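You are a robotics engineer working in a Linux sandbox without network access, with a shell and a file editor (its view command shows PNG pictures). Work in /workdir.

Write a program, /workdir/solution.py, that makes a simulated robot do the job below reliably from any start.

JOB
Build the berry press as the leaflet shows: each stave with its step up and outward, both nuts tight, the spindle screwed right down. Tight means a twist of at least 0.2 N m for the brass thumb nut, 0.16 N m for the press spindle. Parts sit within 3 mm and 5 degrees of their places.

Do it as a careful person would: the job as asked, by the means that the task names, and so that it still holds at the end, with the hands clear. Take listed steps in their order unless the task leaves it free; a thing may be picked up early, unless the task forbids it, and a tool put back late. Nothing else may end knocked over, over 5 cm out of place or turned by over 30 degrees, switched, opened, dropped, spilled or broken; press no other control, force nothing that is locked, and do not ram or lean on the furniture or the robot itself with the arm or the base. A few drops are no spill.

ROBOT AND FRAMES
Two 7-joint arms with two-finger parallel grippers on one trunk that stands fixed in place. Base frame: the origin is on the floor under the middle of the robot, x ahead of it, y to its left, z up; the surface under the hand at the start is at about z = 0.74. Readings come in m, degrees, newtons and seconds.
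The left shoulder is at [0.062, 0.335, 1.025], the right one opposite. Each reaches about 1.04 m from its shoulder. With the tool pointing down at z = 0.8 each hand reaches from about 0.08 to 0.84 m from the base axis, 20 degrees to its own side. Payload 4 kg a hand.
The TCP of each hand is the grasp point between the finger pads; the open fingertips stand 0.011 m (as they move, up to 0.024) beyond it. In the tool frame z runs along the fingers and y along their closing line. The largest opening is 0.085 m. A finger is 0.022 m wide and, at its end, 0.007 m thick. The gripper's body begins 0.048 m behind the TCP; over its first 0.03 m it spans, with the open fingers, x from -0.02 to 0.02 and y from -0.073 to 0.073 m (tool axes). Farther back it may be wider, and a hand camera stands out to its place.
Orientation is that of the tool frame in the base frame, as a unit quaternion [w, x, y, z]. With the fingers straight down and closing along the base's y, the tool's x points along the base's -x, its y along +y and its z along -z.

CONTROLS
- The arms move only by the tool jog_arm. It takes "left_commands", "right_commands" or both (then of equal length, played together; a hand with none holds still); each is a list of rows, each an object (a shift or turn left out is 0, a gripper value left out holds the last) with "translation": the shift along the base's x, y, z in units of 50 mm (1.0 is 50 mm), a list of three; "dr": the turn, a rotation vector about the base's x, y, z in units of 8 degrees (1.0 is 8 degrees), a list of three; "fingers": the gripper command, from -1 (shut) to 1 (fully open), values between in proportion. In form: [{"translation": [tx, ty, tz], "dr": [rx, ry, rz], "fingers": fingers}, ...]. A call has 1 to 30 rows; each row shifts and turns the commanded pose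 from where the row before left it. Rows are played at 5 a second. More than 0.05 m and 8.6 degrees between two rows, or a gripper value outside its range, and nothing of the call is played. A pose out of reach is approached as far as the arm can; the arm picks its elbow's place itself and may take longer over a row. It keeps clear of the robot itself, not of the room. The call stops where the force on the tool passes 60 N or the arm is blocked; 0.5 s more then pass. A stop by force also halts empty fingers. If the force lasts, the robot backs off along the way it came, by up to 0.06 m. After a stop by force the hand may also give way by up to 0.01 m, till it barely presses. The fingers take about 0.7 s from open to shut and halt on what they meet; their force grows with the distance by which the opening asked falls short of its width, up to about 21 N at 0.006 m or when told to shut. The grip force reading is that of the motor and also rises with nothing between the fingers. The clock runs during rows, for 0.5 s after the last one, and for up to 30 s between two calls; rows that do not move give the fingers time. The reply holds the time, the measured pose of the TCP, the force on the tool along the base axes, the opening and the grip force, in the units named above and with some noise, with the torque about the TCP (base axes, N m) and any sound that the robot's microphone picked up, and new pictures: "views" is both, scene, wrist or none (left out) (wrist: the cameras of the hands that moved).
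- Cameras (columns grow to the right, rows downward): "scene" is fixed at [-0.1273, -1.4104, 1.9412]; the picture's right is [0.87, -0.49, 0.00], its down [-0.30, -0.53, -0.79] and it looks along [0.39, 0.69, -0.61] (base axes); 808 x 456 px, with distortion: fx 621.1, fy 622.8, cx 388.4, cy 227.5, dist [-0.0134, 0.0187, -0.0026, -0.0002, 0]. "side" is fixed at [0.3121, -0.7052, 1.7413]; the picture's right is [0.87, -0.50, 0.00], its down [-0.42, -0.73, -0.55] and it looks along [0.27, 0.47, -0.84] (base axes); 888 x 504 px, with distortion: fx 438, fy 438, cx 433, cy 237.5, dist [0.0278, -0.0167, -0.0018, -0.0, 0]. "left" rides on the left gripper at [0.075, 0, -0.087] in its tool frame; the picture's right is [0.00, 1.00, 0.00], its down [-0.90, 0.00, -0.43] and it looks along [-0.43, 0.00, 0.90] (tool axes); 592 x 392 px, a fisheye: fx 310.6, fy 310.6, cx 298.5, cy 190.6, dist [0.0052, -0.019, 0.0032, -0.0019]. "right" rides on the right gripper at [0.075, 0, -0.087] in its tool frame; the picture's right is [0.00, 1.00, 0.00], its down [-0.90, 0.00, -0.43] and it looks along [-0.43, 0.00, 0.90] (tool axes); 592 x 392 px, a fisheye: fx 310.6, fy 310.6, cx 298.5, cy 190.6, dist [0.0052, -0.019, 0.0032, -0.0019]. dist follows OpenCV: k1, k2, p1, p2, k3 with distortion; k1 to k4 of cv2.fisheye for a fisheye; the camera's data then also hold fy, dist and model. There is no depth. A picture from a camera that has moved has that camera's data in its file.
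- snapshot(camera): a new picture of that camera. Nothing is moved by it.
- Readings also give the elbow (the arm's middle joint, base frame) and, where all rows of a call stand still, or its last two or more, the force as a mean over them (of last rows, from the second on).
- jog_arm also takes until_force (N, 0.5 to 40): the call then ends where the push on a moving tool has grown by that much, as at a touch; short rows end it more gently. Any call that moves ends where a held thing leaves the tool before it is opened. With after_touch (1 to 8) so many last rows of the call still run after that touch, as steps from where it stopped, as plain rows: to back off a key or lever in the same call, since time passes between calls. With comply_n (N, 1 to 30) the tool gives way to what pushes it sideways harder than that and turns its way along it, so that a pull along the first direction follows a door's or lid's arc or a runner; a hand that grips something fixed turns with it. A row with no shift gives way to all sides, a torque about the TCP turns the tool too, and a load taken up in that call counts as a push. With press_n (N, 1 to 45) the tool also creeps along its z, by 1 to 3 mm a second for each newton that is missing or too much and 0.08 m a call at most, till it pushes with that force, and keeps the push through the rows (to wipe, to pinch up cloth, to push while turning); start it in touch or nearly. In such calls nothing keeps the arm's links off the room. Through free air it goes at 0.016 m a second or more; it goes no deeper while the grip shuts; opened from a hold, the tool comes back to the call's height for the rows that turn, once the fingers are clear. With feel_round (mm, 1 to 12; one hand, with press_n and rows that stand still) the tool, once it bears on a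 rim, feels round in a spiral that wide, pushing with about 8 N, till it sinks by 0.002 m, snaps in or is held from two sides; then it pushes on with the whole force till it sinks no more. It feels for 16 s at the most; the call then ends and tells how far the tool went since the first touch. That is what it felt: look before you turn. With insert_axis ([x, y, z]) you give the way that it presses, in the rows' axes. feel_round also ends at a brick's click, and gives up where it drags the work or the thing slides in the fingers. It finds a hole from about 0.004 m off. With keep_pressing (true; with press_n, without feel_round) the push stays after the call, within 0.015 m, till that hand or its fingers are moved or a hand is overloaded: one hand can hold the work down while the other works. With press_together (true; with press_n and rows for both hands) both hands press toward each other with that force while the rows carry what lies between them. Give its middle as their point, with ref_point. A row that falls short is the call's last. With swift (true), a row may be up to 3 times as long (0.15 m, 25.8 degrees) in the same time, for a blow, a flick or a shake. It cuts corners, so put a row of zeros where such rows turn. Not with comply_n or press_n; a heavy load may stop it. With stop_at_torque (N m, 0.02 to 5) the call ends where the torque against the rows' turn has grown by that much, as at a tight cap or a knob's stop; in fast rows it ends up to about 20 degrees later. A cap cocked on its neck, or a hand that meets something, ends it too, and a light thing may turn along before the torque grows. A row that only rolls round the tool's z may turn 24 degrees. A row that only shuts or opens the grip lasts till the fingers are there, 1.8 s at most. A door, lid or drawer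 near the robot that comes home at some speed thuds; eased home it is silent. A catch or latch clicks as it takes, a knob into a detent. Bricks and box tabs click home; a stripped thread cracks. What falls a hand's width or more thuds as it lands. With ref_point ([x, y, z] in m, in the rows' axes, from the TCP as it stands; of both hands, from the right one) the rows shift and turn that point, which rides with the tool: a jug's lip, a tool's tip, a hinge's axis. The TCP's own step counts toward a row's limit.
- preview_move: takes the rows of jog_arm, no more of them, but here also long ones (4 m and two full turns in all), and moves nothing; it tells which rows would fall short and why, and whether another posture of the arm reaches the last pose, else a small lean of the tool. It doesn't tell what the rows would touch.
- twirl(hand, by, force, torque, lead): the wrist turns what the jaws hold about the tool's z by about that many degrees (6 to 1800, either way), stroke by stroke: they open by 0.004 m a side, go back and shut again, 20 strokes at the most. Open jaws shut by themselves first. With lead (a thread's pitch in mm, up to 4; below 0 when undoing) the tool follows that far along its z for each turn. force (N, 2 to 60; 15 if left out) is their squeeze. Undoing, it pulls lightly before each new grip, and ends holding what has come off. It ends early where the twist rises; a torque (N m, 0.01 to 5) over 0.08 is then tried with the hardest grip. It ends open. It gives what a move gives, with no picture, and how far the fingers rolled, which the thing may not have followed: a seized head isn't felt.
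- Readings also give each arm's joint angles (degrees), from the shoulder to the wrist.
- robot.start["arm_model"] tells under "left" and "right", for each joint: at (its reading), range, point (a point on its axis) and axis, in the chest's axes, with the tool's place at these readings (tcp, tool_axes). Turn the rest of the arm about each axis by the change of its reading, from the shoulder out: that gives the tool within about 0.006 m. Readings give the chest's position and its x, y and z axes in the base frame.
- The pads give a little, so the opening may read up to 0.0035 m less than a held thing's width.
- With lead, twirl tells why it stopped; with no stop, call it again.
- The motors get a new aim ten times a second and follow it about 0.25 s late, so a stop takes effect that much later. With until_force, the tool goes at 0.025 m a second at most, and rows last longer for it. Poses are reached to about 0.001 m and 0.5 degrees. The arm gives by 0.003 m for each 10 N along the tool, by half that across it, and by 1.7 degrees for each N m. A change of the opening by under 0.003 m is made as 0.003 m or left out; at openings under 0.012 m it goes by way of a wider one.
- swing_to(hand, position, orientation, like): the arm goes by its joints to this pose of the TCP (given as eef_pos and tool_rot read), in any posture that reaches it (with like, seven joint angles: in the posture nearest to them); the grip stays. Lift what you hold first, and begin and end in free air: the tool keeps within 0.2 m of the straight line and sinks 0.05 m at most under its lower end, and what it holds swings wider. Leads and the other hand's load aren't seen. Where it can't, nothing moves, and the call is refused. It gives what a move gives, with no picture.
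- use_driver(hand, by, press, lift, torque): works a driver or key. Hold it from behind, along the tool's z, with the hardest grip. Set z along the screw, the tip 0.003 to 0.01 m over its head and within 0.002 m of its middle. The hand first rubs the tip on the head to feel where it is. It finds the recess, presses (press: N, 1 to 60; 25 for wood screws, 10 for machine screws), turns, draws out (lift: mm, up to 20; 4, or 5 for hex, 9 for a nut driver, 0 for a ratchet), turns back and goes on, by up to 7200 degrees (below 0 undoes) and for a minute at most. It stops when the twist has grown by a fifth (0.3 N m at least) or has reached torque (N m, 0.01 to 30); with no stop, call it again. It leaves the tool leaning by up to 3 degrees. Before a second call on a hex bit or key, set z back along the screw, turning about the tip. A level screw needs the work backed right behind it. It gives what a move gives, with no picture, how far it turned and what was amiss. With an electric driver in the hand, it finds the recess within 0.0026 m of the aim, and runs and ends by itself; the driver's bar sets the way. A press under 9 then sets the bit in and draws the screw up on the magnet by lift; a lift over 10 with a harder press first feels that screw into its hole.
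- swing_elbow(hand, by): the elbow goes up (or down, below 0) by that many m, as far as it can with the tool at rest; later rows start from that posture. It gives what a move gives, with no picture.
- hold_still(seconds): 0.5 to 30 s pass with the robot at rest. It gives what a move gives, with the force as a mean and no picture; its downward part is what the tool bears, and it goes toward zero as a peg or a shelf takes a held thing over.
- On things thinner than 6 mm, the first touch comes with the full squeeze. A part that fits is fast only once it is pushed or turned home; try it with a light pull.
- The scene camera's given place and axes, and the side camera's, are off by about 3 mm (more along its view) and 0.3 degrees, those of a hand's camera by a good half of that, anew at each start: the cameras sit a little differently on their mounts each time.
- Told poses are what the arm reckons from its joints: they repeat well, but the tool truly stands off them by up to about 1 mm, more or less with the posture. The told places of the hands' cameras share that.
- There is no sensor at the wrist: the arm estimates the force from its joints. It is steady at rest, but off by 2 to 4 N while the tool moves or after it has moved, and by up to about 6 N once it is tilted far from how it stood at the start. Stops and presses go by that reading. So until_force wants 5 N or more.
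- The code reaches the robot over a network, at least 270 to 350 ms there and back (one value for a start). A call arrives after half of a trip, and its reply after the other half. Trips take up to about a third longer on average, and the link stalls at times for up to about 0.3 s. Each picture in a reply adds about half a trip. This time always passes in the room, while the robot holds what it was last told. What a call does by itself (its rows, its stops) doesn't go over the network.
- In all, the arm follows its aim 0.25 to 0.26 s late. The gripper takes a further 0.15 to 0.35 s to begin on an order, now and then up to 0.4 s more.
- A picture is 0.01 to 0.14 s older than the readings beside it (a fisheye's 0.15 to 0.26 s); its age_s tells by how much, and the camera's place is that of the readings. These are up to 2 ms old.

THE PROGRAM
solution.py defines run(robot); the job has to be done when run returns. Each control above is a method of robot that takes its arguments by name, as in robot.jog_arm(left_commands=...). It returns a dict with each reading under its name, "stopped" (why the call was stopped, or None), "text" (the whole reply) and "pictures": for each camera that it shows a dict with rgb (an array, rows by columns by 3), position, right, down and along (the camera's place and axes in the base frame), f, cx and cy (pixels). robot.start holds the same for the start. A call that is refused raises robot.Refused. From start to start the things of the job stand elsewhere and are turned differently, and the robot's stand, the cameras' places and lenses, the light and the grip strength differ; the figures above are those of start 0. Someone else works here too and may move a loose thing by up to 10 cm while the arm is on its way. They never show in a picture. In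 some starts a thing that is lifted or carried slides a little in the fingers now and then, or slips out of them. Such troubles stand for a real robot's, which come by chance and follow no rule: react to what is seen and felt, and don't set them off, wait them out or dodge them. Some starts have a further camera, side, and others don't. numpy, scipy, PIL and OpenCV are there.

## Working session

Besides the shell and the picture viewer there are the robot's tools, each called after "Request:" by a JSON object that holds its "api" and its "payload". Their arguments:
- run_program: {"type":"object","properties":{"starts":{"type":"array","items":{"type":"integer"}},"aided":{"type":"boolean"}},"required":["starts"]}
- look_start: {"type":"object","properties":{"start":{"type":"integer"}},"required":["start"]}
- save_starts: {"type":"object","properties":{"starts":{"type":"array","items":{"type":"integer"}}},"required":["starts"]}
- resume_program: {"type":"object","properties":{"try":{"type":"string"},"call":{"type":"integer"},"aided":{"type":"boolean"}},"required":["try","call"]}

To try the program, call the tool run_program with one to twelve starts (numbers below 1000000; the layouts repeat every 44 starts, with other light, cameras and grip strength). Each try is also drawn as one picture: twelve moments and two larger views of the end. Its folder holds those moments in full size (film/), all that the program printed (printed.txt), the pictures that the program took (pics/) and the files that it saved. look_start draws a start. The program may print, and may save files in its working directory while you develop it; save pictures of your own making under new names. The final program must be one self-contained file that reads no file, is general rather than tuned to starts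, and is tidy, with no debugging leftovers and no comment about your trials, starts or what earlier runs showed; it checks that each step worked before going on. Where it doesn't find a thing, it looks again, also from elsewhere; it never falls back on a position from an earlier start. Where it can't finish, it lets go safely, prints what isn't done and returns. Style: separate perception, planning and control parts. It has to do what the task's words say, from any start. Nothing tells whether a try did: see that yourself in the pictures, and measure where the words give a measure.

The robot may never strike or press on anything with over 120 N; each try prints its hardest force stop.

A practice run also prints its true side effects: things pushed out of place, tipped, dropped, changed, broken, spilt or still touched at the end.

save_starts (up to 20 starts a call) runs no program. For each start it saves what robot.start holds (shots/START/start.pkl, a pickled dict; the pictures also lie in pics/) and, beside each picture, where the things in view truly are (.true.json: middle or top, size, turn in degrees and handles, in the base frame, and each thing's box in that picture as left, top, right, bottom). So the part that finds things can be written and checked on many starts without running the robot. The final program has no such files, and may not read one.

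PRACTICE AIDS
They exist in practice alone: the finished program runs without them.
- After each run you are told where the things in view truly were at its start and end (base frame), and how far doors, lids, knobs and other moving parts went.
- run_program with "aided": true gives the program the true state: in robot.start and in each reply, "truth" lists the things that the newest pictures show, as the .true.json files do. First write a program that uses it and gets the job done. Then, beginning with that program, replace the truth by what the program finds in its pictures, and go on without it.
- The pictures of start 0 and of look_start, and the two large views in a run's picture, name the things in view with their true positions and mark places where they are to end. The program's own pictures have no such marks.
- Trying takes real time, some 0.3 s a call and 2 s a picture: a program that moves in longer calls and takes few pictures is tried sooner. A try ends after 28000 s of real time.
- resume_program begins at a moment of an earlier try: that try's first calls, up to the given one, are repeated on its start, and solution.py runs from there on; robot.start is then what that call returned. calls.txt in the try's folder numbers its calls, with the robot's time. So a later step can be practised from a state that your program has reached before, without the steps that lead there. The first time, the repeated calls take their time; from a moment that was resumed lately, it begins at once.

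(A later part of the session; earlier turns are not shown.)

```bash
cd /workdir && cat src/g_skills.py
```

```text
PARK = {"left": tool_pose((0.24, 0.5, 1.08), 45), "right": tool_pose((0.24, -0.5, 1.08), -45)}
HOVER = 0.05
SEARCH = np.vstack([[(0, 0, 0)] * 2, ring(1, 0, 4), ring(1.5, 0, 4, 45), ring(2.2, 0, 8)])


class Worker:
    """The two hands' skills: getting about, looking, taking, seating and letting go."""

    def __init__(self, robot):
        self.link = Link(robot)
        self.hands = {side: Hand(self.link, side) for side in SHOULDER}
        self.scene = Scene()
        self.surveys = 0

    # ---- Getting about

    def partner(self, hand):
        return self.hands["left" if hand.side == "right" else "right"]

    def surroundings(self, hand):
        other = self.partner(hand)
        return np.vstack([self.scene.obstacles(), other.body.at(other.pose).surface(0.012)])

    def travel(self, hand, target):
        hand.move(*route(hand.side, hand.aim, target, hand.body, self.surroundings(hand)))

    def park(self, hand):
        if gap(hand.aim, PARK[hand.side]) > 0.02:
            self.travel(hand, PARK[hand.side])
        if np.abs(wrap(np.subtract(hand.reading("joint angles"), easy_joints(hand.side, hand.aim)))).max() > 50:
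            hand.swing(PARK[hand.side])

    def use(self, side):
        """This hand, with the other one out of its way."""
        hand = self.hands[side]
        self.park(self.partner(hand))
        return hand

    def swing_clear(self, hand):
        """Parks a hand without a planned way: straight up, then by its joints."""
        hand.aim = hand.pose
        hand.go(within_reach(hand.side, raised(hand.aim, max(0.0, PARK[hand.side][2, 3] - hand.aim[2, 3]))), pace=STEADY)
        hand.swing(PARK[hand.side])

    def withdraw(self, hand):
        """Lifts a hand out of wherever it was stopped, and puts away what it still holds."""
        points = self.scene.obstacles()
        hand.aim = hand.pose
        rise = next((z for z in steps(0, 0.24, 0.02) if clearance(hand.body, raised(hand.aim, z), points) > 0.025), 0.1)
        hand.go(raised(hand.aim, rise), pace=0.01)
        hand.aim = hand.pose
        if hand.empty:
            hand.load = None
        if hand.load:
            self.put_away(hand)
        try:
            self.park(hand)
        except Trouble:
            self.swing_clear(hand)

    def clear_hands(self):
        """Leaves both hands empty and parked."""
        for hand in sorted(self.hands.values(), key=lambda hand: hand.load is not None):
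            self.withdraw(hand)

    # ---- Looking

    def survey(self):
        """Looks over the whole table with both hands, each time from other places."""
        views = []
        for side in SHOULDER:
            hand = self.use(side)
            hand.set_opening(MAX_OPENING)
            for pose in lookouts(side, self.surveys):
                if clearance(hand.body, pose, self.scene.obstacles()) > 0.021:
                    self.travel(hand, pose)
                    views.append(hand.look())
        self.surveys += 1
        self.scene.update(Survey(views))

    def look_round(self, hand, point, distance=0.25, turns=(-45, 45)):
        """Views of a point with the empty hand turned these ways."""
        hand.set_opening(MAX_OPENING)
        views = []
        for turn in turns:
            self.travel(hand, choose_viewpoint(hand.side, point, turn, distance, hand.body, self.surroundings(hand)))
            views.append(hand.look())
        return views

    def calibrate(self, hand):
        """Finds how the hand's camera sits on its mount, from the holes of the empty pan."""
        pan = self.scene["pan"]
        views = self.look_round(hand, apply(pan.pose, (0, 0, PAN_PLATE)), turns=(-85, 0, 85))
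        hand.mount, pan.pose = calibrate_mount(views, pan, self.scene.others("pan"))

    def measure(self, name, views):
        """Corrects a thing's pose in the scene from close views."""
        held = [hand.carried for hand in self.hands.values() if hand.load]
        fit = locate(self.scene[name], views, self.scene.others(name) + held)
        if not fit.good(0.4):
            raise Trouble(f"the {name} is not seen where it was")
        self.scene.put(name, fit.pose)

    def measure_load(self, hand, views):
        """Corrects how the load sits in the fingers; the first view is the hand's own."""
        if hand.empty:
            raise Trouble(f"the {hand.load_name} has slipped out of the fingers")
        tool = views[0].tool
        fit = locate_held(hand.load.at(tool @ hand.load.pose), views, self.scene.others())
        if fit.count >= 12 and fit.support < 0.25:
            raise Trouble(f"the {hand.load_name} is not seen in the fingers")
        if fit.good(0.4):
            hand.load.pose = inverse(tool) @ fit.pose

    # ---- Taking and letting go

    def reach_for(self, hand, name, grip, look=True):
        """Brings the open fingers round a thing, as a rule after a close look at it."""
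        thing = self.scene[name]
        hand.set_opening(grip.opening)
        self.travel(hand, within_reach(hand.side, backed(thing.pose @ grip.pose, HOVER)))
        if look:
            self.measure(name, [hand.look()])
        pose = thing.pose @ grip.pose
        near = backed(pose, 0.022)
        hand.move(near)
        hand.settle(near)
        if hand.touch(0.022 * pose[:3, 2], 10, SLOW):
            hand.move(backed(hand.aim, HOVER), pace=STEADY)
            raise Trouble(f"the fingers met something on the way to the {name}")

    def close_on(self, hand, name, grip):
        hand.set_opening(0)
        if not hand.spans(grip.width):
            hand.set_opening(grip.opening)
            hand.move(backed(hand.aim, HOVER), pace=STEADY)
            raise Trouble(f"the fingers did not get hold of the {name}")
        thing = self.scene.things.pop(name)
        miss = inverse(hand.pose) @ thing.pose @ grip.pose
        held = frame((miss[0, 3], 0, miss[2, 3])) @ inverse(grip.pose)
        hand.load, hand.load_name, hand.grip = thing.at(held), name, grip

    def take(self, hand, name, grip):
        """Grips a thing, lifts it and sees how it sits in the fingers."""
        in_rack = name in self.scene.riders("rack")
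        self.reach_for(hand, name, grip)
        self.close_on(hand, name, grip)
        hand.move(raised(hand.aim, 0.03), pace=0.01)
        if not in_rack:
            self.measure_load(hand, [hand.look()])

    def let_go(self, hand, pose=None, draw=0.035):
        """Opens and draws back. The scene gets the load at `pose`, else where the hand had it."""
        thing = hand.carried if pose is None else hand.load.at(pose)
        self.scene.things[hand.load_name], hand.load = thing, None
        hand.set_opening(hand.grip.loose)
        hand.move(backed(hand.aim, draw), pace=0.01)

    def set_down(self, hand, spot):
        """Puts the load on the table at this pose."""
        self.travel(hand, raised(hand.pose_for(spot), 0.035))
        self.measure_load(hand, [hand.look()])
        hand.move(raised(hand.pose_for(spot), 0.015), pace=STEADY)
        hand.touch(-0.025 * UP, pace=SLOW)
        self.let_go(hand, spot, HOVER)

    def set_aside(self, name, kept_clear=np.zeros((0, 3))):
        """Moves a part to a handy, free place on the table, and stands it up if it lies."""
        side, grip, spot = plan_move(self.scene[name], self.scene.obstacles(name), kept_clear, self.scene.table)
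        hand = self.use(side)
        self.take(hand, name, grip)
        self.set_down(hand, spot)

    def put_away(self, hand):
        """Sets the load down on a free place by feel, however it may sit in the fingers by now."""
        spot = plan_put_away(hand.side, hand.load, hand.grip, self.scene.obstacles(), self.scene.table)
        self.travel(hand, within_reach(hand.side, raised(hand.pose_for(spot), 0.12)))
        with contextlib.suppress(Trouble):
            self.measure_load(hand, [hand.look()])
        hand.go(raised(hand.pose_for(spot), 0.06), pace=SLOW, until_force=8)
        hand.touch(-0.07 * UP, pace=SLOW)
        self.let_go(hand, spot, HOVER)

    def seat(self, hand, line_up, entry, enough, step=0.001):
        """Lowers the load into a close fit, trying round about where it catches.

        `line_up()` looks and gives the load's goal. It can first catch at the height `entry`
        over that goal, and is taken to be in once it is less than `enough` over it.
        """
        for attempt, offset in enumerate(SEARCH):
            if attempt in (0, 1, 6, 10):
                goal = line_up()
            hover = raised(hand.pose_for(shifted(goal, offset * step)), entry + 0.003)
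            hand.move(raised(hover, 0.003), hover, pace=0.01)
            hand.settle(hover, place_of(hand.load.pose))
            hand.touch(-(entry + 0.003 - enough + 0.004) * UP)
            if hand.carried.pose[2, 3] - goal[2, 3] < enough:
                return goal
            hand.move(raised(hand.aim, hover[2, 3] + 0.003 - hand.aim[2, 3]), pace=SLOW)
        raise Trouble(f"the {hand.load_name} does not go into its place")

    def bottom_out(self, hand, goal):
        """Lowers the seated load till it rests, which has to be at its goal."""
        for force, pace in ((8, SLOW), (9, CREEP), (13, CREEP)):
            hand.touch(-(hand.carried.pose[2, 3] - goal[2, 3] + 0.006) * UP, force, pace)
            if hand.carried.pose[2, 3] - goal[2, 3] < 0.003:
                return
        raise Trouble(f"the {hand.load_name} does not go all the way down")

    # ---- Both hands together

    def carry(self, grips, poses, **options):
        """Both hands take the base through these poses. Gives the reason if they stopped early."""
        for first in range(0, len(poses), MAX_ROWS):
            plans = {side: rows_along(self.hands[side].aim, [pose @ grip for pose in poses[first:first + MAX_ROWS]])
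                     for side, grip in grips.items()}
            stopped = self.link.call("jog_arm", **{f"{side}_commands": plans[side][0] for side in plans}, **options)["stopped"]
            for side, hand in self.hands.items():
                hand.aim = hand.pose if stopped else plans[side][1]
            if stopped:
                return stopped
        return None

    def set_both(self, opening):
        self.link.call("jog_arm", **{f"{side}_commands": [finger_row(opening)] for side in SHOULDER})

    def carry_base(self, site):
        """Lifts the base by its two rods and sets it down at the site."""
        base = self.scene["base"]
        grips = plan_carry(base, site, self.scene.obstacles("base"))
        self.use("left")
        for side, grip in grips.items():
            self.reach_for(self.hands[side], "base", grip, look=side == "left")
        start = base.pose
        holds = {side: inverse(start) @ hand.aim for side, hand in self.hands.items()}
        count = max(2, math.ceil(gap(start, site) / 0.008), math.ceil(abs(wrap(yaw_of(site) - yaw_of(start))) / 3))
        way = ([raised(start, z) for z in steps(0, CARRY_HEIGHT, 0.006)]
               + [raised(blend(start, site, share), CARRY_HEIGHT) for share in np.linspace(0, 1, count + 1)]
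               + [raised(site, z) for z in steps(0.012, CARRY_HEIGHT, 0.006)[::-1]])
        self.set_both(0)
        stopped = "did not get hold of its rods"
        if all(hand.spans(0.008) for hand in self.hands.values()):
            stopped = self.carry(holds, way)
            now = self.hands["left"].aim @ inverse(holds["left"])
            self.carry(holds, [raised(now, -z) for z in steps(0, now[2, 3] - TABLE_Z + 0.003, 0.002)], until_force=10)
        now = self.hands["left"].pose @ inverse(holds["left"])
        self.scene.put("base", frame((*now[:2, 3], TABLE_Z), yaw_of(now)))
        self.set_both(grips["left"].opening)
        for hand in self.hands.values():
            hand.move(backed(hand.aim, 0.06), pace=STEADY)
        if stopped:
            raise Trouble(f"the hands with the base {stopped}")
```

```bash
cd /workdir && cat src/f_control.py src/d_scene.py
```

```text
# =====================================================================================
# Control
# =====================================================================================

ROW_SHIFT, ROW_TURN, MAX_ROWS = 0.05, 8.0, 30
BRISK, STEADY, SLOW, CREEP = 0.04, 0.02, 0.006, 0.002


def quaternion(pose):
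    x, y, z, w = Rotation.from_matrix(pose[:3, :3]).as_quat()
    return [float(w), float(x), float(y), float(z)]


def rows_along(start, poses):
    """Rows through the poses and the pose where they end. The robot reads three decimals,
    so each row makes up for the rounding of the one before."""
    rows, now = [], start
    for pose in poses:
        shift = np.round((pose[:3, 3] - now[:3, 3]) / ROW_SHIFT, 3)
        turn = np.round(rotation_between(now, pose) / ROW_TURN, 3)
        rows.append({"translation": shift.tolist(), "dr": turn.tolist()})
        now = frame(now[:3, 3] + shift * ROW_SHIFT) @ turned(turn * ROW_TURN) @ frame(-now[:3, 3]) @ now
    return rows, now


def finger_row(opening):
    return {"fingers": float(np.clip(2 * opening / MAX_OPENING - 1, -1, 1))}


class Link:
    """The robot and its latest readings."""

    def __init__(self, robot):
        self.robot, self.readings = robot, robot.start

    def call(self, control, **arguments):
        try:
            reply = getattr(self.robot, control)(**arguments)
        except self.robot.Refused as refusal:
            raise Trouble(f"{control} was refused: {refusal}") from None
        if "left_eef_pos" in reply:
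            self.readings = reply
        return reply


class Hand:
    """One arm with its gripper and camera.

    `aim` is the pose that it was last told; `load` is the thing that it holds, in the tool frame.
    """

    def __init__(self, link, side):
        self.link, self.side = link, side
        self.aim = self.pose
        self.mount = np.eye(4)
        self.load, self.load_name, self.grip = None, None, None

    def reading(self, name):
        return self.link.readings[f"{self.side}_{name}"]

    @property
    def pose(self):
        w, x, y, z = self.reading("tool_rot")
        pose = frame(self.reading("eef_pos"))
        pose[:3, :3] = Rotation.from_quat([x, y, z, w]).as_matrix()
        return pose

    @property
    def opening(self):
        return self.reading("grip_width")

    @property
    def force(self):
        return np.array(self.reading("wrist_force"))

    @property
    def body(self):
        """The gripper with its load, in the tool frame."""
        return joined(gripper(np.eye(4), self.opening), *([self.load] if self.load else []))

    @property
    def carried(self):
        """The load where it is in the room."""
        return self.load.at(self.pose @ self.load.pose)

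    def pose_for(self, goal):
        """The tool's pose that brings the load to this goal."""
        return goal @ inverse(self.load.pose)

    def spans(self, width):
        """Whether the shut fingers have something of this width between them."""
        return max(0.0012, width - 0.004) < self.opening < width + 0.003

    @property
    def empty(self):
        """Whether the shut fingers have met each other."""
        return self.opening < 0.0012

    def play(self, rows, **options):
        return self.link.call("jog_arm", **{f"{self.side}_commands": rows}, **options)

    def follow(self, poses, **options):
        """Goes through the poses, one row each. Gives the reason if the arm stopped early."""
        for first in range(0, len(poses), MAX_ROWS):
            rows, end = rows_along(self.aim, poses[first:first + MAX_ROWS])
            reply = self.play(rows, **options)
            self.aim = self.pose if reply["stopped"] or "press_n" in options else end
            if reply["stopped"]:
                return reply["stopped"]
        return None

    def go(self, *targets, pace=BRISK, **options):
        """Moves in straight lines from target to target."""
        poses, start = [], self.aim
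        for target in targets:
            poses += line_between(self.side, start, target, pace)
            start = target
        return self.follow(poses, **options)

    def move(self, *targets, pace=BRISK):
        """Moves through free air, and makes sure that the hand arrives."""
        for _ in range(2):
            start = self.aim
            stopped = self.go(*targets, pace=pace)
            if stopped:
                raise Trouble(f"the {self.side} hand {stopped}")
            miss = place_of(self.pose) - place_of(self.aim)
            if np.linalg.norm(miss) < 0.0035 and np.linalg.norm(rotation_between(self.pose, self.aim)) < 2:
                self.aim = shifted(self.aim, miss * 0.5 * (gap(start, self.aim) > 0.1))
                return
            self.aim, targets = self.pose, targets[-1:]
        raise Trouble(f"the {self.side} hand falls short of its aim")

    def settle(self, target, point=(0, 0, 0), tolerance=0.0004):
        """Trims the aim till a point in the tool frame is at the place that it has at `target`."""
        for _ in range(4):
            miss = apply(self.pose, point) - apply(target, point)
            if np.linalg.norm(miss * (1, 1, 0.4)) < tolerance:
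                return
            self.go(shifted(self.aim, -miss * (0.9, 0.9, 0.6)))

    def touch(self, way, force=6.0, pace=CREEP):
        """Shifts the hand by `way` or till it meets something. True if it did."""
        start, along = self.aim, unit(np.asarray(way, float))
        stopped = self.go(shifted(start, way), pace=pace, until_force=force)
        if stopped and "row's line" in stopped:
            self.aim = shifted(start, along * (along @ (place_of(self.pose) - place_of(start))))
        return bool(stopped)

    def swing(self, target):
        """Takes the arm to the target in a posture with the elbow up and the wrist unwound."""
        self.link.call("swing_to", hand=self.side, position=place_of(target).tolist(),
                       orientation=quaternion(target), like=easy_joints(self.side, target))
        self.aim = target

    def roll(self, by, pace, pitch=0.0, **options):
        """Rolls the tool clockwise, following a thread of this pitch. Gives the reason if it stopped early."""
        angles = np.linspace(0, by, math.ceil(abs(by) / pace) + 1)[1:]
        return self.follow([self.aim @ frame((0, 0, pitch * angle / 360), angle) for angle in angles], **options)

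    def twirl(self, by, pitch, torque):
        """Screws a nut on, stroke by stroke, and unwinds the open hand. True if the twist has risen to the torque."""
        reply = self.link.call("twirl", hand=self.side, by=float(by), lead=1000 * pitch, torque=torque)
        self.aim = self.pose
        self.roll(self.reading("joint angles")[6] * (-1 if self.side == "left" else 1), 20)
        return "torque" in (reply["stopped"] or "")

    def twist(self):
        """The torque about the vertical that the tool feels at rest."""
        return self.rest(4)[f"{self.side}_ft_torque"][2]

    def rest(self, rows=2, **options):
        return self.play([{}] * rows, **options)

    def set_opening(self, opening):
        self.play([finger_row(opening)])

    def look(self):
        reply = self.rest(views="wrist")
        return View(reply["pictures"][self.side], place_of(self.pose), self.opening, self.mount)


CELL = 0.003
CELLS = np.stack(np.meshgrid(np.arange(0.2, 1.1, CELL), np.arange(-0.9, 0.8, CELL), indexing="ij"), axis=-1)
LEVELS = (0.005, 0.011, 0.021, 0.034, 0.06, 0.09, 0.118)
HUE = {"base": "warm", "rack": "warm", "block": "warm", "stamp": "warm", "post": "warm", "stave": "warm",
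       "nut": "brass", "beam": "green", "hoop": "green", "pan": "plain", "spindle": "plain", "leaflet": "plain"}
CONTRAST = {kind: {"warm": WARM, "brass": WARM, "green": GREEN}.get(hue) for kind, hue in HUE.items()}
PLAIN_SHAPES = {"base": SHAPES["base"][:1], "pan": [Tube(0.06, (0.015, 0.025))],
                "leaflet": [Box((0, 0.02), (-0.21, 0.21), (0, 0.006))]}
ON_TABLE = (0.004, 0.004, 0, 0, 0, 4)


def hues(view):
    """How far each pixel is of each hue, judged against the table's own colour."""
    log = np.log(cv2.GaussianBlur(view.rgb, (0, 0), 0.7) + 6)
    warmth, green = log[..., 0] - log[..., 2], log[..., 1] - (log[..., 0] + log[..., 2]) / 2
    free = view.free > 0
    bluest = free & (warmth < np.percentile(warmth[free], 25))
    warmth, green = warmth - np.median(warmth[bluest]), green - np.median(green[bluest])
    return {"table": (1 - ramp(warmth, 0.25, 0.35)),
            "warm": ramp(warmth, 0.55, 0.85),
            "brass": ramp(warmth, 0.45, 0.75) * ramp(green, 0.13, 0.25),
            "green": ramp(green, 0.08, 0.22) * (1 - ramp(warmth, 0.4, 0.6)),
            "plain": ramp(warmth, 0.2, 0.35) * (1 - ramp(warmth, 0.8, 1.0))}


@functools.lru_cache(maxsize=None)
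def template(kind, rest, yaw):
    """For each level that cuts the thing: which cells lie in it, and which in a band round it."""
    thing = Thing(kind, frame(yaw=yaw) @ REST_POSES[kind][rest], PLAIN_SHAPES.get(kind))
    count = int(np.abs(thing.surface(0.02)[:, :2]).max() / CELL) + 7
    axis = CELL * np.arange(-count, count + 1)
    cuts = {}
    for level in LEVELS:
        points = np.stack(np.meshgrid(axis, axis, [level], indexing="ij"), axis=-1)[:, :, 0]
        inside = (thing.distance(points) < 0.0003).astype(np.uint8)
        if inside.any():
            away = CELL * cv2.distanceTransform(1 - inside, cv2.DIST_L2, 5)
            cuts[level] = inside.astype(np.float32), ((away > 0.005) & (away < 0.015)).astype(np.float32)
    return cuts


class Survey:
    """Views of the whole table, in which things are found by their hue and bulk."""

    def __init__(self, views):
        self.views = views
        self.hues = [hues(view) for view in views]
        self.pixels = {level: [self._cell_pixels(view, level) for view in views] for level in LEVELS}
        self.table = self._find_table()
        self.open = [self._on_table(view) for view in views]

    @staticmethod
    def _cell_pixels(view, level):
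        return view.project(np.dstack([CELLS, np.full(CELLS.shape[:2], TABLE_Z + level)])).astype(np.float32)

    def _levelled(self, images, level):
        return np.array([cv2.remap(image, pixels, None, cv2.INTER_LINEAR)
                         for image, pixels in zip(images, self.pixels[level])])

    def _find_table(self):
        """The corners of the table's top."""
        seen = self._levelled([view.free for view in self.views], LEVELS[0])
        blue = (seen * self._levelled([hue["table"] for hue in self.hues], LEVELS[0])).sum(axis=0)
        mask = cv2.morphologyEx((blue > 0.7 * seen.sum(axis=0) + 0.1).astype(np.uint8), cv2.MORPH_OPEN, np.ones((9, 9)))
        _, labels, stats, _ = cv2.connectedComponentsWithStats(mask)
        if len(stats) < 2:
            raise Trouble("the table is not seen")
        cells = CELLS[labels == 1 + stats[1:, cv2.CC_STAT_AREA].argmax()]
        return cv2.boxPoints(cv2.minAreaRect(cells.astype(np.float32)))

    def _on_table(self, view):
        """1 where a pixel of the view looks at the table or at something on it."""
        rows, columns = np.indices(view.free.shape)
        places = view.on_level(np.dstack([columns, rows]), TABLE_Z)
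        return view.free * (inset(self.table, places) > 0.002).astype(np.float32)

    def discount(self, thing):
        """Leaves the pixels that show this thing out of further searches."""
        for view, mask in zip(self.views, self.open):
            mask *= 1 - view.silhouette(thing)

    def _evidence(self, hue, level):
        """For each cell: whether the views show the hue there on the whole, and whether all of them do."""
        seen = self._levelled(self.open, level)
        shown = self._levelled([hues[hue] for hues in self.hues], level)
        mean = ((seen * shown).sum(axis=0) + 0.01) / (seen.sum(axis=0) + 0.1)
        return mean, np.minimum(mean, np.where(seen > 0.9, shown, 1).min(axis=0))

    def guesses(self, kind, count=3):
        """The likeliest places of a thing of this kind, each as a score up to 1 and the thing."""
        evidence = functools.lru_cache(maxsize=None)(lambda level: self._evidence(HUE[kind], level))
        best, choice = np.full(CELLS.shape[:2], -1.0), np.zeros(CELLS.shape[:2], int)
        options = [(rest, yaw) for rest in range(len(REST_POSES[kind])) for yaw in search_yaws(kind, rest)]
        for index, (rest, yaw) in enumerate(options):
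            cuts = template(kind, rest, yaw)
            area, band_area = (sum(cut[k].sum() for cut in cuts.values()) for k in (0, 1))
            score = sum(cv2.filter2D(evidence(level)[0], -1, inside / area)
                        - cv2.filter2D(evidence(level)[1], -1, band / band_area) for level, (inside, band) in cuts.items())
            choice[score > best] = index
            best = np.maximum(best, score)
        found = []
        for _ in range(count):
            cell = np.unravel_index(best.argmax(), best.shape)
            rest, yaw = options[choice[cell]]
            found.append((best[cell], Thing(kind, frame((*CELLS[cell], TABLE_Z), yaw) @ REST_POSES[kind][rest])))
            best[np.linalg.norm(CELLS - CELLS[cell], axis=-1) < 0.025] = -1
        return found

    def share(self, hue, points, others):
        """How much of the hue the views show at each of these points."""
        seen = np.array([view.shows(points, others) for view in self.views])
        shown = np.array([view.sample(hues[hue], view.project(points)) for view, hues in zip(self.views, self.hues)])
        return (seen * shown).sum(axis=0) / (seen.sum(axis=0) + 0.1)

    def fitted(self, thing, others):
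        return fit_outline(thing, self.views, ON_TABLE, others, CONTRAST[thing.kind], (4, 3, 2), frame(place_of(thing.pose)))

    def turned_right(self, thing, others):
        """Settles what a thing's bulk leaves open: where the base's close pins, the spout and the steps point."""
        if thing.kind == "pan":
            spout = sum(self.share("plain", apply(thing.pose, ring(r, 0.014, 180)), others) for r in (0.078, 0.085, 0.092))
            return thing.pose @ frame(yaw=2 * np.argmax(sum(np.roll(spout, k) for k in range(-2, 3))))
        poses = [thing.pose, thing.pose @ frame(yaw=180)]
        if thing.kind == "base":
            pins = [(x, y, BASE_TOP + z) for x, y in PINS for z in (0.004, 0.008)]
            return max(poses, key=lambda pose: self.share("brass", apply(pose, pins), others).sum())
        if thing.kind == "rack":
            return max(poses, key=lambda pose: self.fitted(filled_rack(pose), others).support)
        return thing.pose

    def confirms(self, thing, others):
        """Whether the thing is still where it is thought to be."""
        fit = self.fitted(thing, others)
        return fit.good(0.35) and gap(fit.pose, thing.pose) < 0.006

    def find(self, kind, others):
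        """A thing of this kind that is not among the others, or None."""
        best, best_merit = None, 0.9
        for score, guess in self.guesses(kind):
            if score > 0.3 and score + 1 > best_merit:
                fit = self.fitted(guess, others)
                if fit.count >= 12 and score + fit.support > best_merit:
                    best, best_merit = guess.at(fit.pose), score + fit.support
        if best is not None and kind in ("base", "pan", "rack"):
            best.pose = self.turned_right(best, others)
            best.pose = self.fitted(filled_rack(best.pose) if kind == "rack" else best, others).pose
        return best


def search_yaws(kind, rest):
    if rest == 0 and kind in ("hoop", "stamp", "post", "nut", "pan"):
        return (0,)
    return {"base": range(0, 180, 4), "rack": range(90, 270, 4), "beam": range(0, 180, 4), "block": range(0, 90, 10),
            "leaflet": range(-40, 41, 3)}.get(kind, range(0, 360, 10))


DETAILS = {"base": SHAPES["base"][1:3], "beam": [BUSH]}
IN_HAND = {"stave": (0.0015, 0.0008, 0.001, 1, 2, 0.5), "post": (0.002, 0.001, 0.002, 1, 3, 0),
           "stamp": (0.002, 0.001, 0.002, 1, 3, 0), "beam": (0.002, 0.001, 0.001, 1, 2, 1),
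           "hoop": (0.002, 0.002, 0.002, 5, 5, 3), "pan": (0.003, 0.003, 0.003, 4, 4, 3),
           "nut": (0.002, 0.0005, 0.0005, 0, 0, 0), "spindle": (0.002, 0.001, 0.002, 1.5, 3, 8)}
NEAR, FAR = (8, 4, 3, 2), (20, 12, 8, 4, 3, 2)


def locate(thing, views, others):
    """Fits a thing that rests on something level, first as a whole and then by its finest marks."""
    pivot = frame(place_of(thing.pose))
    if thing.kind == "pan":
        fit = fit_holes(thing, views, ON_TABLE, others, (4, 3, 2), pivot)
        return fit if fit.good(0.7) else fit_holes(search_holes(thing, views[0]), views, ON_TABLE, others)
    fit = fit_outline(thing, views, ON_TABLE, others, CONTRAST[thing.kind], NEAR, pivot)
    if not fit.good(0.6):
        fit = max(fit, fit_outline(thing, views, ON_TABLE, others, CONTRAST[thing.kind], FAR, pivot), key=lambda f: f.support)
    if thing.kind in DETAILS:
        details = Thing(thing.kind, fit.pose, DETAILS[thing.kind])
        fine = fit_outline(details, views, (0.001, 0.001, 0, 0, 0, 0.5 * (thing.kind == "base")), others, None, (3, 2))
        fit.pose = fine.pose if fine.good() else fit.pose
    return fit


def locate_held(thing, views, others):
    """Fits a part in the hand that took the first of the views."""
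    tool, axis = views[0].tool, thing.pose[:3, 2]
    pivot = frame(apply(tool, (0, 0, fingertip(views[0].opening) - 0.008)))
    across = unit(np.cross(tool[:3, 1], axis))
    pivot[:3, :3] = np.stack([across, np.cross(axis, across), axis], axis=1)
    freedom = np.array(IN_HAND[thing.kind])
    if thing.kind == "pan":
        fit = fit_holes(thing, views, freedom, (), (4, 3, 2), pivot)
        drooping = (thing.at(pivot @ turned((angle, 0, 0)) @ inverse(pivot) @ thing.pose) for angle in range(-20, 21, 5))
        return fit if fit.good(0.8) else max((fit_holes(search_holes(pan, views[0]), views, freedom, (), (4, 3, 2), pivot)
                                              for pan in drooping), key=lambda fit: fit.support)
    if len(views) > 1:
        others = [*others, Thing("gripper", tool, gripper(tool, views[0].opening).solids[:9])]
    elif thing.kind == "spindle":
        freedom *= (0.1, 0.2, 1, 0.1, 0.05, 0)
    fit = fit_outline(thing, views, freedom, others, CONTRAST[thing.kind], (6, 4, 3, 2), pivot)
    if not fit.good(0.7):
        slid = fit_outline(thing, views, 3 * freedom, others, CONTRAST[thing.kind], FAR, pivot)
        fit = slid if slid.support > fit.support + 0.1 else fit
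    return fit


def presence(thing, views, others):
    """How well the views show a part at its place in the press, where it has little play."""
    if thing.kind == "pan":
        return fit_holes(thing, views, (0.002, 0.002, 0, 0, 0, 2), others, (4, 3, 2)).support
    return np.mean([fit_outline(thing, views, (0.0007, 0.0007, 0.001, 1.5, 1.5, 1.5), others, contrast, (4, 3, 2)).support
                    for contrast in (None, CONTRAST[thing.kind])])


def locate_on_axis(thing, views, others):
    """Fits the height and turn of a nut or the spindle on its thread."""
    solids = [Tube(0.0128, (0.001, 0.0135), "brass")] if thing.kind == "nut" else thing.solids
    freedom = (0.0003, 0.0003, 0.005, 0, 0, 6 * (thing.kind == "spindle"))
    return max((fit_outline(Thing(thing.kind, raised(thing.pose, by), solids), views, freedom, others, None, (8, 5, 3, 2))
                for by in (0, -0.004, 0.004)), key=lambda fit: fit.support)


STAVES = [f"stave {k}" for k in range(1, 11)]
POSTS, NUTS = ["post 1", "post 2"], ["nut 1", "nut 2"]
LOOSE = ["pan", "beam", "hoop", "stamp", "block", *POSTS, *STAVES, "spindle", *NUTS]


def kind_of(name):
    return name.split()[0]


class Scene:
    """What is known of the table and of the things on it, by name. Held things are not in it.

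    `fitted` names the parts that have been checked in their places in the press.
    """

    def __init__(self):
        self.things, self.fitted, self.table = {}, set(), None

    def __getitem__(self, name):
        if name not in self.things:
            raise Trouble(f"the {name} has not been found")
        return self.things[name]

    def others(self, *names):
        return [thing for name, thing in self.things.items() if name not in names]

    def obstacles(self, *names):
        return np.vstack([np.zeros((0, 3)), *(thing.surface() for thing in self.others(*names))])

    def riders(self, name):
        """The parts that move when this thing does."""
        if name == "rack" and name in self.things:
            return [stave for stave in STAVES if stave in self.things
                    and self[name].distance(place_of(self[stave].pose)) < 0]
        kinds = {"base": SHAPES, "pan": ("stave", "hoop", "stamp")}.get(name, ())
        return [part for part in self.fitted if kind_of(part) in kinds]

    def put(self, name, pose):
        motion = pose @ inverse(self[name].pose)
        for moved in (name, *self.riders(name)):
            self[moved].pose = motion @ self[moved].pose

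    def _confirmed(self, name, survey):
        return name in self.things and survey.confirms(self[name], self.others(name))

    def update(self, survey):
        """Checks all things against a survey and searches for those that are not where they were."""
        self.table = survey.table
        for name in ("base", "leaflet", "rack"):
            found = None if self._confirmed(name, survey) else survey.find(name, self.others(name, *self.riders(name)))
            if found is not None and name in self.things:
                turn = 0 if abs(wrap(yaw_of(found.pose) - yaw_of(self[name].pose))) < 90 else 180
                self.put(name, found.pose @ frame(yaw=turn))
            elif found is not None:
                self.things[name] = found
                if name == "rack":
                    self.things.update(zip(STAVES, (Thing("stave", found.pose @ slot) for slot in RACK_SLOTS)))
            if name in self.things:
                survey.discount(self[name])
        lost = [name for name in LOOSE if name not in self.fitted and not self._confirmed(name, survey)]
        self.things = {name: thing for name, thing in self.things.items() if name not in lost}
        for thing in self.others("base", "leaflet", "rack"):
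            survey.discount(thing)
        for name in lost:
            found = survey.find(kind_of(name), self.others())
            if found is not None:
                self.things[name] = found
                survey.discount(found)
```

```bash
cd /workdir && cat src/b_shapes.py src/c_vision.py
```

```text
# Each part's origin lies in the middle of its underside. The x axis points to the base's two
# close pins, along the pan's spout, to the side of a stave that has the step, and along the beam.
TABLE_Z = 0.74
BASE_TOP, PIN_HEIGHT = 0.028, 0.012
ROD_Y, ROD_TOP = 0.1, 0.192
PAN_RADIUS, PAN_WALL, PAN_HEIGHT, PAN_PLATE = 0.066, 0.004, 0.03, 0.022
SLOT_RADIUS, SLOT_FLOOR = 0.044, 0.004
STAVE_STEP, STAVE_LENGTH, TAB_MIDDLE = 0.075, 0.095, -0.0025
HOOP_RADIUS, HOOP_WALL, HOOP_HEIGHT = 0.0505, 0.004, 0.016
STAMP_HEIGHT = 0.097
POST_HEIGHT = 0.124
BEAM_HEIGHT = 0.022
NUT_HEIGHT = 0.0143
BLOCK_HEIGHT = 0.036
SHAFT_LENGTH, BAR_Z, BAR_LENGTH, SPINDLE_LENGTH = 0.06, 0.0695, 0.055, 0.079

PINS = [(0.0706, -0.0135), (0.0706, 0.0135), (-0.051, -0.051), (-0.051, 0.051)]
PAN_HOLES = np.vstack([ring(r, PAN_PLATE, n, 90) for r, n in ((0.0084, 6), (0.0175, 12), (0.0266, 18))])
PAN_SLOTS = [frame(yaw=36 * k) @ frame((SLOT_RADIUS, 0, SLOT_FLOOR)) for k in range(10)]
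RACK_SLOTS = [frame((x, y, 0.005)) for x in (0.026, -0.026) for y in (-0.084, -0.042, 0, 0.042, 0.084)]
ALONG_X = turned((0, 90, 0))
ALONG_Y = turned((-90, 0, 0))

SHAPES = {
    "base": [Box((-0.08, 0.08), (-0.125, 0.125), (0.004, BASE_TOP - 0.0035), "wood")]
    + [Tube(0.004, (BASE_TOP, ROD_TOP - 0.001), "steel", pose=frame((0, y, 0))) for y in (-ROD_Y, ROD_Y)]
    + [Tube(0.004, (BASE_TOP, BASE_TOP + PIN_HEIGHT), pose=frame((x, y, 0))) for x, y in PINS],
    "pan": [Tube(PAN_RADIUS, (0, PAN_HEIGHT), "enamel", bore=PAN_RADIUS - PAN_WALL),
            Tube(0.053, (0, PAN_PLATE)),
            Tube(0.0055, (PAN_RADIUS, 0.098), "white", pose=frame((0, 0, 0.012)) @ ALONG_X)],
    "stave": [Box((-0.006, 0.006), (-0.01, 0.01), (0, STAVE_STEP), "pale"),
              Box((-0.006, 0.001), (-0.01, 0.01), (STAVE_STEP, STAVE_LENGTH - 0.003), "pale"),
              Box((-0.006, -0.002), (-0.01, 0.01), (STAVE_LENGTH - 0.003, STAVE_LENGTH), "pale")],
    "hoop": [Tube(HOOP_RADIUS, (0, HOOP_HEIGHT), "green", bore=HOOP_RADIUS - HOOP_WALL)],
    "stamp": [Tube(0.036, (0, 0.012), "wood"), Tube(0.014, (0.012, STAMP_HEIGHT), "wood")],
    "post": [Tube(0.015, (0, POST_HEIGHT), "wood", bore=0.005)],
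    "beam": [Box((-0.12, 0.12), (-0.017, 0.017), (0, BEAM_HEIGHT), "green")],
    "nut": [Tube(0.013, (0, NUT_HEIGHT), "brass", bore=0.004)],
    "spindle": [Tube(0.006, (0, SHAFT_LENGTH), "steel"), Tube(0.0095, (SHAFT_LENGTH, SPINDLE_LENGTH), "steel"),
                Tube(0.0068, (-BAR_LENGTH / 2, BAR_LENGTH / 2), "black", pose=frame((0, 0, BAR_Z)) @ ALONG_Y)],
    "rack": [Box((-0.047, 0.047), (-0.106, 0.106), (0, 0.022), "dark")],
    "block": [Box((-0.0315, 0.0315), (-0.0315, 0.0315), (0, BLOCK_HEIGHT), "dark")],
    "leaflet": [Box((0, 0.3), (-0.21, 0.21), (-0.003, 0), "white", pose=turned((0, -60.5, 0))),
                Box((0.15, 0.152), (-0.21, 0.21), (0, 0.26)), Box((0, 0.18), (-0.21, 0.21), (0, 0.002))],
}

# How each kind can rest on something level, with its middle over the origin; the usual way comes first.
REST_POSES = {kind: [np.eye(4)] for kind in SHAPES}
REST_POSES["stave"] = [frame((0, 0, height)) @ ALONG_X @ frame((0, 0, -STAVE_LENGTH / 2), roll)
                       for roll, height in ((180, 0.006), (0, 0.006), (90, 0.01), (-90, 0.01))] + [np.eye(4)]
REST_POSES["post"].append(frame((-POST_HEIGHT / 2, 0, 0.015)) @ ALONG_X)
REST_POSES["stamp"].append(frame((-0.04, 0, 0.0377)) @ turned((0, 104.5, 0)))
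REST_POSES["spindle"] = [frame((-0.04, 0, 0.006)) @ turned((0, 86.7, 0))]

BUSH = Tube(0.0125, (BEAM_HEIGHT, BEAM_HEIGHT + 0.0001), "brass", bore=0.006)
RODS = [frame((0, y, 0)) for y in (ROD_Y, -ROD_Y)]
NUT_PITCH, SPINDLE_PITCH = 0.00125, 0.005
MAX_OPENING = 0.085


def filled_rack(pose):
    return joined(Thing("rack", pose), *(Thing("stave", pose @ slot) for slot in RACK_SLOTS))


def turns_of(pose, kind):
    """The poses in which a part looks and works just as at `pose`."""
    yaws = {"pan": (0,), "stave": (0,), "beam": (0, 180)}.get(kind, range(0, 360, 30))
    return [pose @ frame(yaw=yaw) for yaw in yaws]


def fingertip(opening):
    """How far the fingertips stand beyond the TCP; they swing forward as they shut."""
    return math.sqrt(0.0575 ** 2 - (opening / 2 - 0.0057) ** 2) - 0.033


def gripper(pose, opening):
    return Thing("gripper", pose, gripper_solids(round(opening, 3)))


@functools.lru_cache(maxsize=None)
def gripper_solids(opening):
    """The hand in its tool frame; the first nine solids are those that its camera sees."""
    def link(start, end, half_width):
        dy, dz = end[0] - start[0], end[1] - start[1]
        place = frame((0, *start)) @ turned((-math.degrees(math.atan2(dy, dz)), 0, 0))
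        return Box((-half_width, half_width), (-0.006, 0.006), (-0.005, math.hypot(dy, dz) + 0.005), pose=place)

    tip, pad = fingertip(opening), opening / 2
    crank = 0.8 * (1 - opening / MAX_OPENING)
    knuckle = (0.0306 + 0.0315 * math.cos(crank) + 0.0041 * math.sin(crank),
               -0.0835 + 0.0315 * math.sin(crank) - 0.0041 * math.cos(crank))
    solids = []
    for s in (-1, 1):
        solids += [Box((-0.011, 0.011), (s * pad, s * (pad + 0.0075)), (tip - 0.04, tip)),
                   link((s * 0.0132, -0.0775), (s * (pad + 0.0075), tip - 0.0445), 0.0195),
                   link((s * (pad + 0.0075), tip - 0.0445), (s * (pad + 0.0255), tip - 0.051), 0.0135),
                   link((s * knuckle[0], knuckle[1]), (s * (pad + 0.0255), tip - 0.051), 0.0145)]
    solids += [Box((-0.02, 0.02), (-0.04, 0.04), (-0.1, -0.066)),
               Tube(0.0385, (-0.145, -0.095)),
               Box((-0.058, -0.03), (-0.018, 0.018), (-0.118, -0.08)),
               Box((0.062, 0.098), (-0.016, 0.016), (-0.115, -0.081)),
               Box((0.03, 0.077), (-0.046, 0.046), (-0.162, -0.14)),
               Tube(0.047, (-0.35, -0.145))]
    return solids


# =====================================================================================
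# Perception
# =====================================================================================

CAMERA = frame((0.075, 0, -0.087)) @ turned((0, -25.5, 0)) @ frame(yaw=90)
WARM = np.array([0.7, 0.2, -0.7])
GREEN = np.array([-0.55, 0.6, -0.55])
BRIGHT = np.array([0.58, 0.58, 0.58])


class View:
    """One picture of a hand's fisheye camera, with the hand's pose at that moment."""

    def __init__(self, picture, tcp, opening, mount=np.eye(4)):
        self.rgb = np.asarray(picture["rgb"], np.float32)
        self.focal = np.array([picture["f"], picture.get("fy", picture["f"])])
        self.centre = np.array([picture["cx"], picture["cy"]])
        self.dist = np.asarray(picture["dist"], float)
        u, _, vt = np.linalg.svd(np.array([picture["right"], picture["down"], picture["along"]]).T)
        self.tool = frame(tcp)
        self.tool[:3, :3] = u @ vt @ CAMERA[:3, :3].T
        self.opening, self.mount = opening, mount
        self._free = None

    @property
    def pose(self):
        return self.tool @ CAMERA @ self.mount

    @property
    def eye(self):
        return place_of(self.pose)

    def _stretch(self, angle):
        square = angle * angle
        k = self.dist
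        return 1 + square * (k[0] + square * (k[1] + square * (k[2] + square * k[3])))

    def project(self, points, pose=None):
        q = apply(inverse(self.pose if pose is None else pose), points)
        r = np.maximum(np.hypot(q[..., 0], q[..., 1]), 1e-12)
        angle = np.minimum(np.arctan2(r, q[..., 2]), 1.4)
        return q[..., :2] * (angle * self._stretch(angle) / r)[..., None] * self.focal + self.centre

    def rays(self, pixels):
        flat = (np.asarray(pixels, float) - self.centre) / self.focal
        r = np.maximum(np.linalg.norm(flat, axis=-1), 1e-12)
        angle = r
        for _ in range(6):
            angle = r / self._stretch(np.minimum(angle, 1.4))
        local = np.concatenate([flat * (np.sin(angle) / r)[..., None], np.cos(angle)[..., None]], axis=-1)
        return local @ self.pose[:3, :3].T

    def on_level(self, pixels, z):
        rays = self.rays(pixels)
        return self.eye + rays * ((z - self.eye[2]) / np.minimum(rays[..., 2], -1e-3))[..., None]

    @property
    def free(self):
        """1 where the picture shows the room, 0 on the own fingers and beyond the lens."""
        if self._free is None:
            height, width = self.rgb.shape[:2]
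            covered = np.ones((height, width), np.uint8)
            cv2.circle(covered, tuple(int(c) for c in self.centre), int(1.04 * self.focal[0]), 0, -1)
            solids = gripper(self.tool, self.opening).solids
            for group in (solids[:1], solids[1:4], solids[4:5], solids[5:8]):
                self.blot(covered, np.vstack([apply(self.tool @ s.pose, s.surface(0.02)) for s in group]))
            covered[int(self.centre[1] + 0.53 * self.focal[1]):] = 1
            self._free = 1 - cv2.dilate(covered, np.ones((5, 5), np.uint8)).astype(np.float32)
        return self._free

    def silhouette(self, thing):
        covered = np.zeros(self.rgb.shape[:2], np.uint8)
        for solid in thing.solids:
            self.blot(covered, apply(thing.pose @ solid.pose, solid.surface(0.01)))
        return cv2.dilate(covered, np.ones((3, 3), np.uint8))

    def blot(self, mask, points):
        """Marks the convex hull of these points in a mask of the picture's size."""
        cv2.fillConvexPoly(mask, cv2.convexHull(np.round(self.project(points)).astype(np.int32)), 1)

    @staticmethod
    def sample(image, pixels):
        """The image at these pixels; zero beyond its borders."""
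        pixels = np.asarray(pixels, np.float32)
        count = pixels[..., 0].size
        grid = np.zeros((max(1, -(-count // 1024)) * 1024, 2), np.float32)
        grid[:count] = pixels.reshape(-1, 2)
        values = cv2.remap(image, grid.reshape(-1, 1024, 2), None, cv2.INTER_LINEAR)
        return values.reshape(-1, *image.shape[2:])[:count].reshape(pixels.shape[:-1] + image.shape[2:])

    def shows(self, points, things=()):
        """Which of the points are in the picture and hidden by none of the things."""
        seen = self.sample(self.free, self.project(points)) > 0.99
        sight = points - self.eye
        short = 1 - 0.001 / np.linalg.norm(sight, axis=1)
        for thing in things:
            seen &= thing.entries(self.eye, sight).min(axis=0) > short
        return seen


def nudge(step):
    """A small change of pose from three shifts and a rotation vector."""
    return frame(step[:3]) @ turned(step[3:])


def visible_outline(thing, view, others):
    """Points on the thing's silhouette in this view, with their image normals pointing inward."""
    spacing = max(0.0012, 0.007 * np.linalg.norm(place_of(thing.pose) - view.eye))
    points, normals = [np.zeros((0, 3))], [np.zeros((0, 2))]
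    for solid in thing.solids:
        place = thing.pose @ solid.pose
        rows = solid.outline(apply(inverse(place), view.eye), spacing) if solid.paint else []
        if not len(rows):
            continue
        point = apply(place, rows[:, 0])
        tangent, inward = rows[:, 1] @ place[:3, :3].T, rows[:, 2] @ place[:3, :3].T
        keep = view.shows(point - 0.0002 * inward, [thing, *others])
        behind = thing.entries(view.eye, point - 0.0006 * inward - view.eye)
        for other, entry in zip(thing.solids, behind):
            if other is not solid and other.paint == solid.paint:
                keep &= ~np.isfinite(entry)
        pixel = view.project(point)
        along = unit(view.project(point + 1e-4 * tangent) - pixel)
        normal = np.stack([-along[:, 1], along[:, 0]], axis=1)
        normal *= np.where(np.sum(normal * (view.project(point + 1e-4 * inward) - pixel), axis=1) < 0, -1, 1)[:, None]
        points.append(point[keep])
        normals.append(normal[keep])
    return np.vstack(points), np.vstack(normals)


def find_edges(view, pixels, normals, radius, contrast):
    """The strongest colour step along each normal: its offset in pixels and its strength."""
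    offsets = np.arange(-radius - 1.5, radius + 1.75, 0.5)
    line = pixels[:, None] + offsets[None, :, None] * normals[:, None]
    along = np.stack([normals[:, 1], -normals[:, 0]], axis=1)[:, None]
    profile = sum(view.sample(view.rgb, line + t * along) for t in (-1, 0, 1)) / 3
    change = profile[:, 4:] + profile[:, 3:-1] - profile[:, 1:-3] - profile[:, :-4]
    strength = np.linalg.norm(change, axis=2) / 2
    if contrast is not None:
        strength *= np.clip(3 * (change @ contrast) / (2 * strength + 1e-6), 0, 1)
    free = view.sample(view.free, line) > 0.99
    strength *= free[:, 4:] & free[:, :-4]
    offsets = offsets[2:-2]
    inner = strength[:, 1:-1]
    peaks = inner * ((inner >= strength[:, :-2]) & (inner > strength[:, 2:]))
    best = np.argmax(np.sqrt(peaks) * np.exp(-0.3 * (offsets[1:-1] / radius) ** 2), axis=1)
    rows = np.arange(len(pixels))
    a, b, c = strength[rows, best], strength[rows, best + 1], strength[rows, best + 2]
    fine = np.clip(0.5 * (a - c) / np.minimum(a - 2 * b + c, -1e-6), -0.5, 0.5)
    return offsets[best + 1] + 0.5 * fine, peaks[rows, best]


def spot_map(view, size, place):
    """How much each pixel looks like the middle of a dark spot of this size near the place."""
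    sigma = max(0.9, 0.3 * view.focal[0] * size / np.linalg.norm(place - view.eye))
    grey = np.log(view.rgb.mean(axis=2) + 8)
    return cv2.GaussianBlur(grey, (0, 0), 2.2 * sigma) - cv2.GaussianBlur(grey, (0, 0), sigma)


def find_spots(view, points, size, radius):
    """The pixel of a dark spot of this size near each point, and how distinct it is."""
    depth = spot_map(view, size, points.mean(axis=0))
    span = np.arange(-radius - 1, radius + 2)
    window = np.round(view.project(points))[:, None, None] + np.stack(np.meshgrid(span, span), axis=-1)
    values = view.sample(depth, window)
    rows = np.arange(len(points))
    i, j = np.unravel_index(values[:, 1:-1, 1:-1].reshape(len(points), -1).argmax(axis=1), (len(span) - 2,) * 2)
    i, j = i + 1, j + 1
    top = values[rows, i, j]
    fine, is_peak = [], np.ones(len(points), bool)
    for a, c in ((values[rows, i, j - 1], values[rows, i, j + 1]), (values[rows, i - 1, j], values[rows, i + 1, j])):
        fine.append(np.clip(0.5 * (a - c) / np.minimum(a - 2 * top + c, -1e-6), -0.5, 0.5))
        is_peak &= (top >= a) & (top >= c)
    return window[rows, i, j] + np.stack(fine, axis=1), top * is_peak


class Fit:
    """A fitted pose; support is the share of the expected marks that were found in their places."""

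    def __init__(self, pose, support, count):
        self.pose, self.support, self.count = pose, support, count

    def good(self, support=0.5, count=12):
        return self.support >= support and self.count >= count


def edge_marks(thing, view, others, radius, contrast):
    points, normals = visible_outline(thing, view, others)
    if not len(points):
        return points, normals, normals, np.zeros(0)
    pixels = view.project(points)
    offset, strength = find_edges(view, pixels, normals, radius, contrast)
    return points, pixels + offset[:, None] * normals, normals, np.clip((strength - 6) / 18, 0, 1)


def spot_marks(thing, view, others, radius, spots, size):
    points = apply(thing.pose, spots)
    points = points[view.shows(points + 0.0005 * thing.pose[:3, 2], [thing, *others])]
    if not len(points):
        return points, np.zeros((0, 2)), np.zeros((0, 2)), np.zeros(0)
    pixels, depth = find_spots(view, points, size, int(math.ceil(radius)))
    normals = np.repeat(np.eye(2), len(points), axis=0)
    return np.tile(points, (2, 1)), np.tile(pixels, (2, 1)), normals, np.tile(np.clip((depth - 0.015) / 0.03, 0, 1), 2)


def fit_pose(thing, views, freedom, marks, radii=(5, 3, 2), pivot=None):
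    """Moves the thing till its marks lie where the pictures show them.

    `marks(thing, view, radius)` gives points, the pixels found for them, the directions in
    which these count, and weights. `freedom` is how far the thing may be expected to shift
    and turn, along and about the axes of `pivot`.
    """
    pivot = thing.pose if pivot is None else pivot
    freedom, back = np.array(freedom, float), inverse(pivot)
    free, state = np.flatnonzero(freedom), np.zeros(6)
    support, count = 0.0, 0

    def motion(values):
        return pivot @ nudge(values * freedom) @ back

    for radius in radii:
        now = motion(state)
        found = [marks(thing.at(now @ thing.pose), view, radius) for view in views]
        weights = np.concatenate([f[3] for f in found])
        count = len(weights)
        if count < 4:
            break

        def misses(values):
            move = motion(values) @ inverse(now)
            return np.concatenate([np.sum((view.project(apply(move, points)) - pixels) * normals, axis=1)
                                   for view, (points, pixels, normals, _) in zip(views, found)])

        for scale in (0.6 * radius, 0.4 * radius, 0.25 * radius, 0.25 * radius):
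            miss = misses(state)
            slopes = np.stack([(misses(state + 1e-3 * np.eye(6)[k]) - miss) / 1e-3 for k in free], axis=1)
            weighted = slopes * (weights / (1 + (miss / scale) ** 2) ** 2)[:, None]
            state[free] -= np.linalg.solve(weighted.T @ slopes + np.eye(len(free)), weighted.T @ miss + state[free])
        support = float(np.mean((np.abs(misses(state)) < 1.0) & (weights > 0.2)))
    return Fit(motion(state) @ thing.pose, support, count)


def fit_outline(thing, views, freedom, others=(), contrast=None, radii=(5, 3, 2), pivot=None):
    return fit_pose(thing, views, freedom, lambda t, v, r: edge_marks(t, v, others, r, contrast), radii, pivot)


def fit_holes(pan, views, freedom, others=(), radii=(3, 2), pivot=None):
    return fit_pose(pan, views, freedom, lambda t, v, r: spot_marks(t, v, others, r, PAN_HOLES, 0.003), radii, pivot)


def search_holes(pan, view):
    """The pan, shifted by up to 15 mm and turned by up to 24 degrees so that its holes fall on dark spots."""
    depth = np.clip(spot_map(view, 0.003, place_of(pan.pose)), -0.05, 0.08) * view.free
    span = np.arange(-0.015, 0.0151, 0.00075)
    shifts = np.stack(np.meshgrid(span, span, [0]), axis=-1).reshape(-1, 1, 3)
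    turns = np.arange(-24, 25, 2)
    scores = np.array([view.sample(depth, view.project(apply(pan.pose, shifts + apply(frame(yaw=turn), PAN_HOLES)))).sum(axis=1)
                       for turn in turns])
    turn, shift = np.unravel_index(scores.argmax(), scores.shape)
    return pan.at(pan.pose @ frame(shifts[shift, 0], turns[turn]))


def calibrate_mount(views, pan, others):
    """The camera's true seat on the hand, from views of the pan's holes with the hand turned."""
    seen = []
    for view in views:
        fit = fit_holes(search_holes(pan, view), [view], (0.004, 0.004, 0.002, 0, 0, 3), others)
        if fit.good(0.7, 40):
            points = apply(fit.pose, PAN_HOLES)
            shown = view.shows(points + 0.0005 * UP, [pan.at(fit.pose), *others])
            seen.append((view, PAN_HOLES[shown], find_spots(view, points[shown], 0.003, 2)[0]))
            pan = pan.at(frame((*fit.pose[:2, 3], pan.pose[2, 3]), yaw_of(fit.pose)))
    if len(seen) < 3:
        raise Trouble("the pan's holes were not seen well enough")
    spread = np.array([0.002, 0.002, 0.003, 0.2, 0.2, 0.2])

    def pan_pose(x):
        return pan.pose @ frame((x[6] * 0.001, x[7] * 0.001, 0), x[8])

    def misses(x):
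        mount = nudge(x[:6] * spread)
        return np.concatenate([(view.project(apply(pan_pose(x), holes), view.tool @ CAMERA @ mount) - pixels).ravel()
                               for view, holes, pixels in seen] + [0.7 * x[:6]])

    best = least_squares(misses, least_squares(misses, np.zeros(9)).x, loss="soft_l1", f_scale=0.5).x
    return nudge(best[:6] * spread), pan_pose(best)
```

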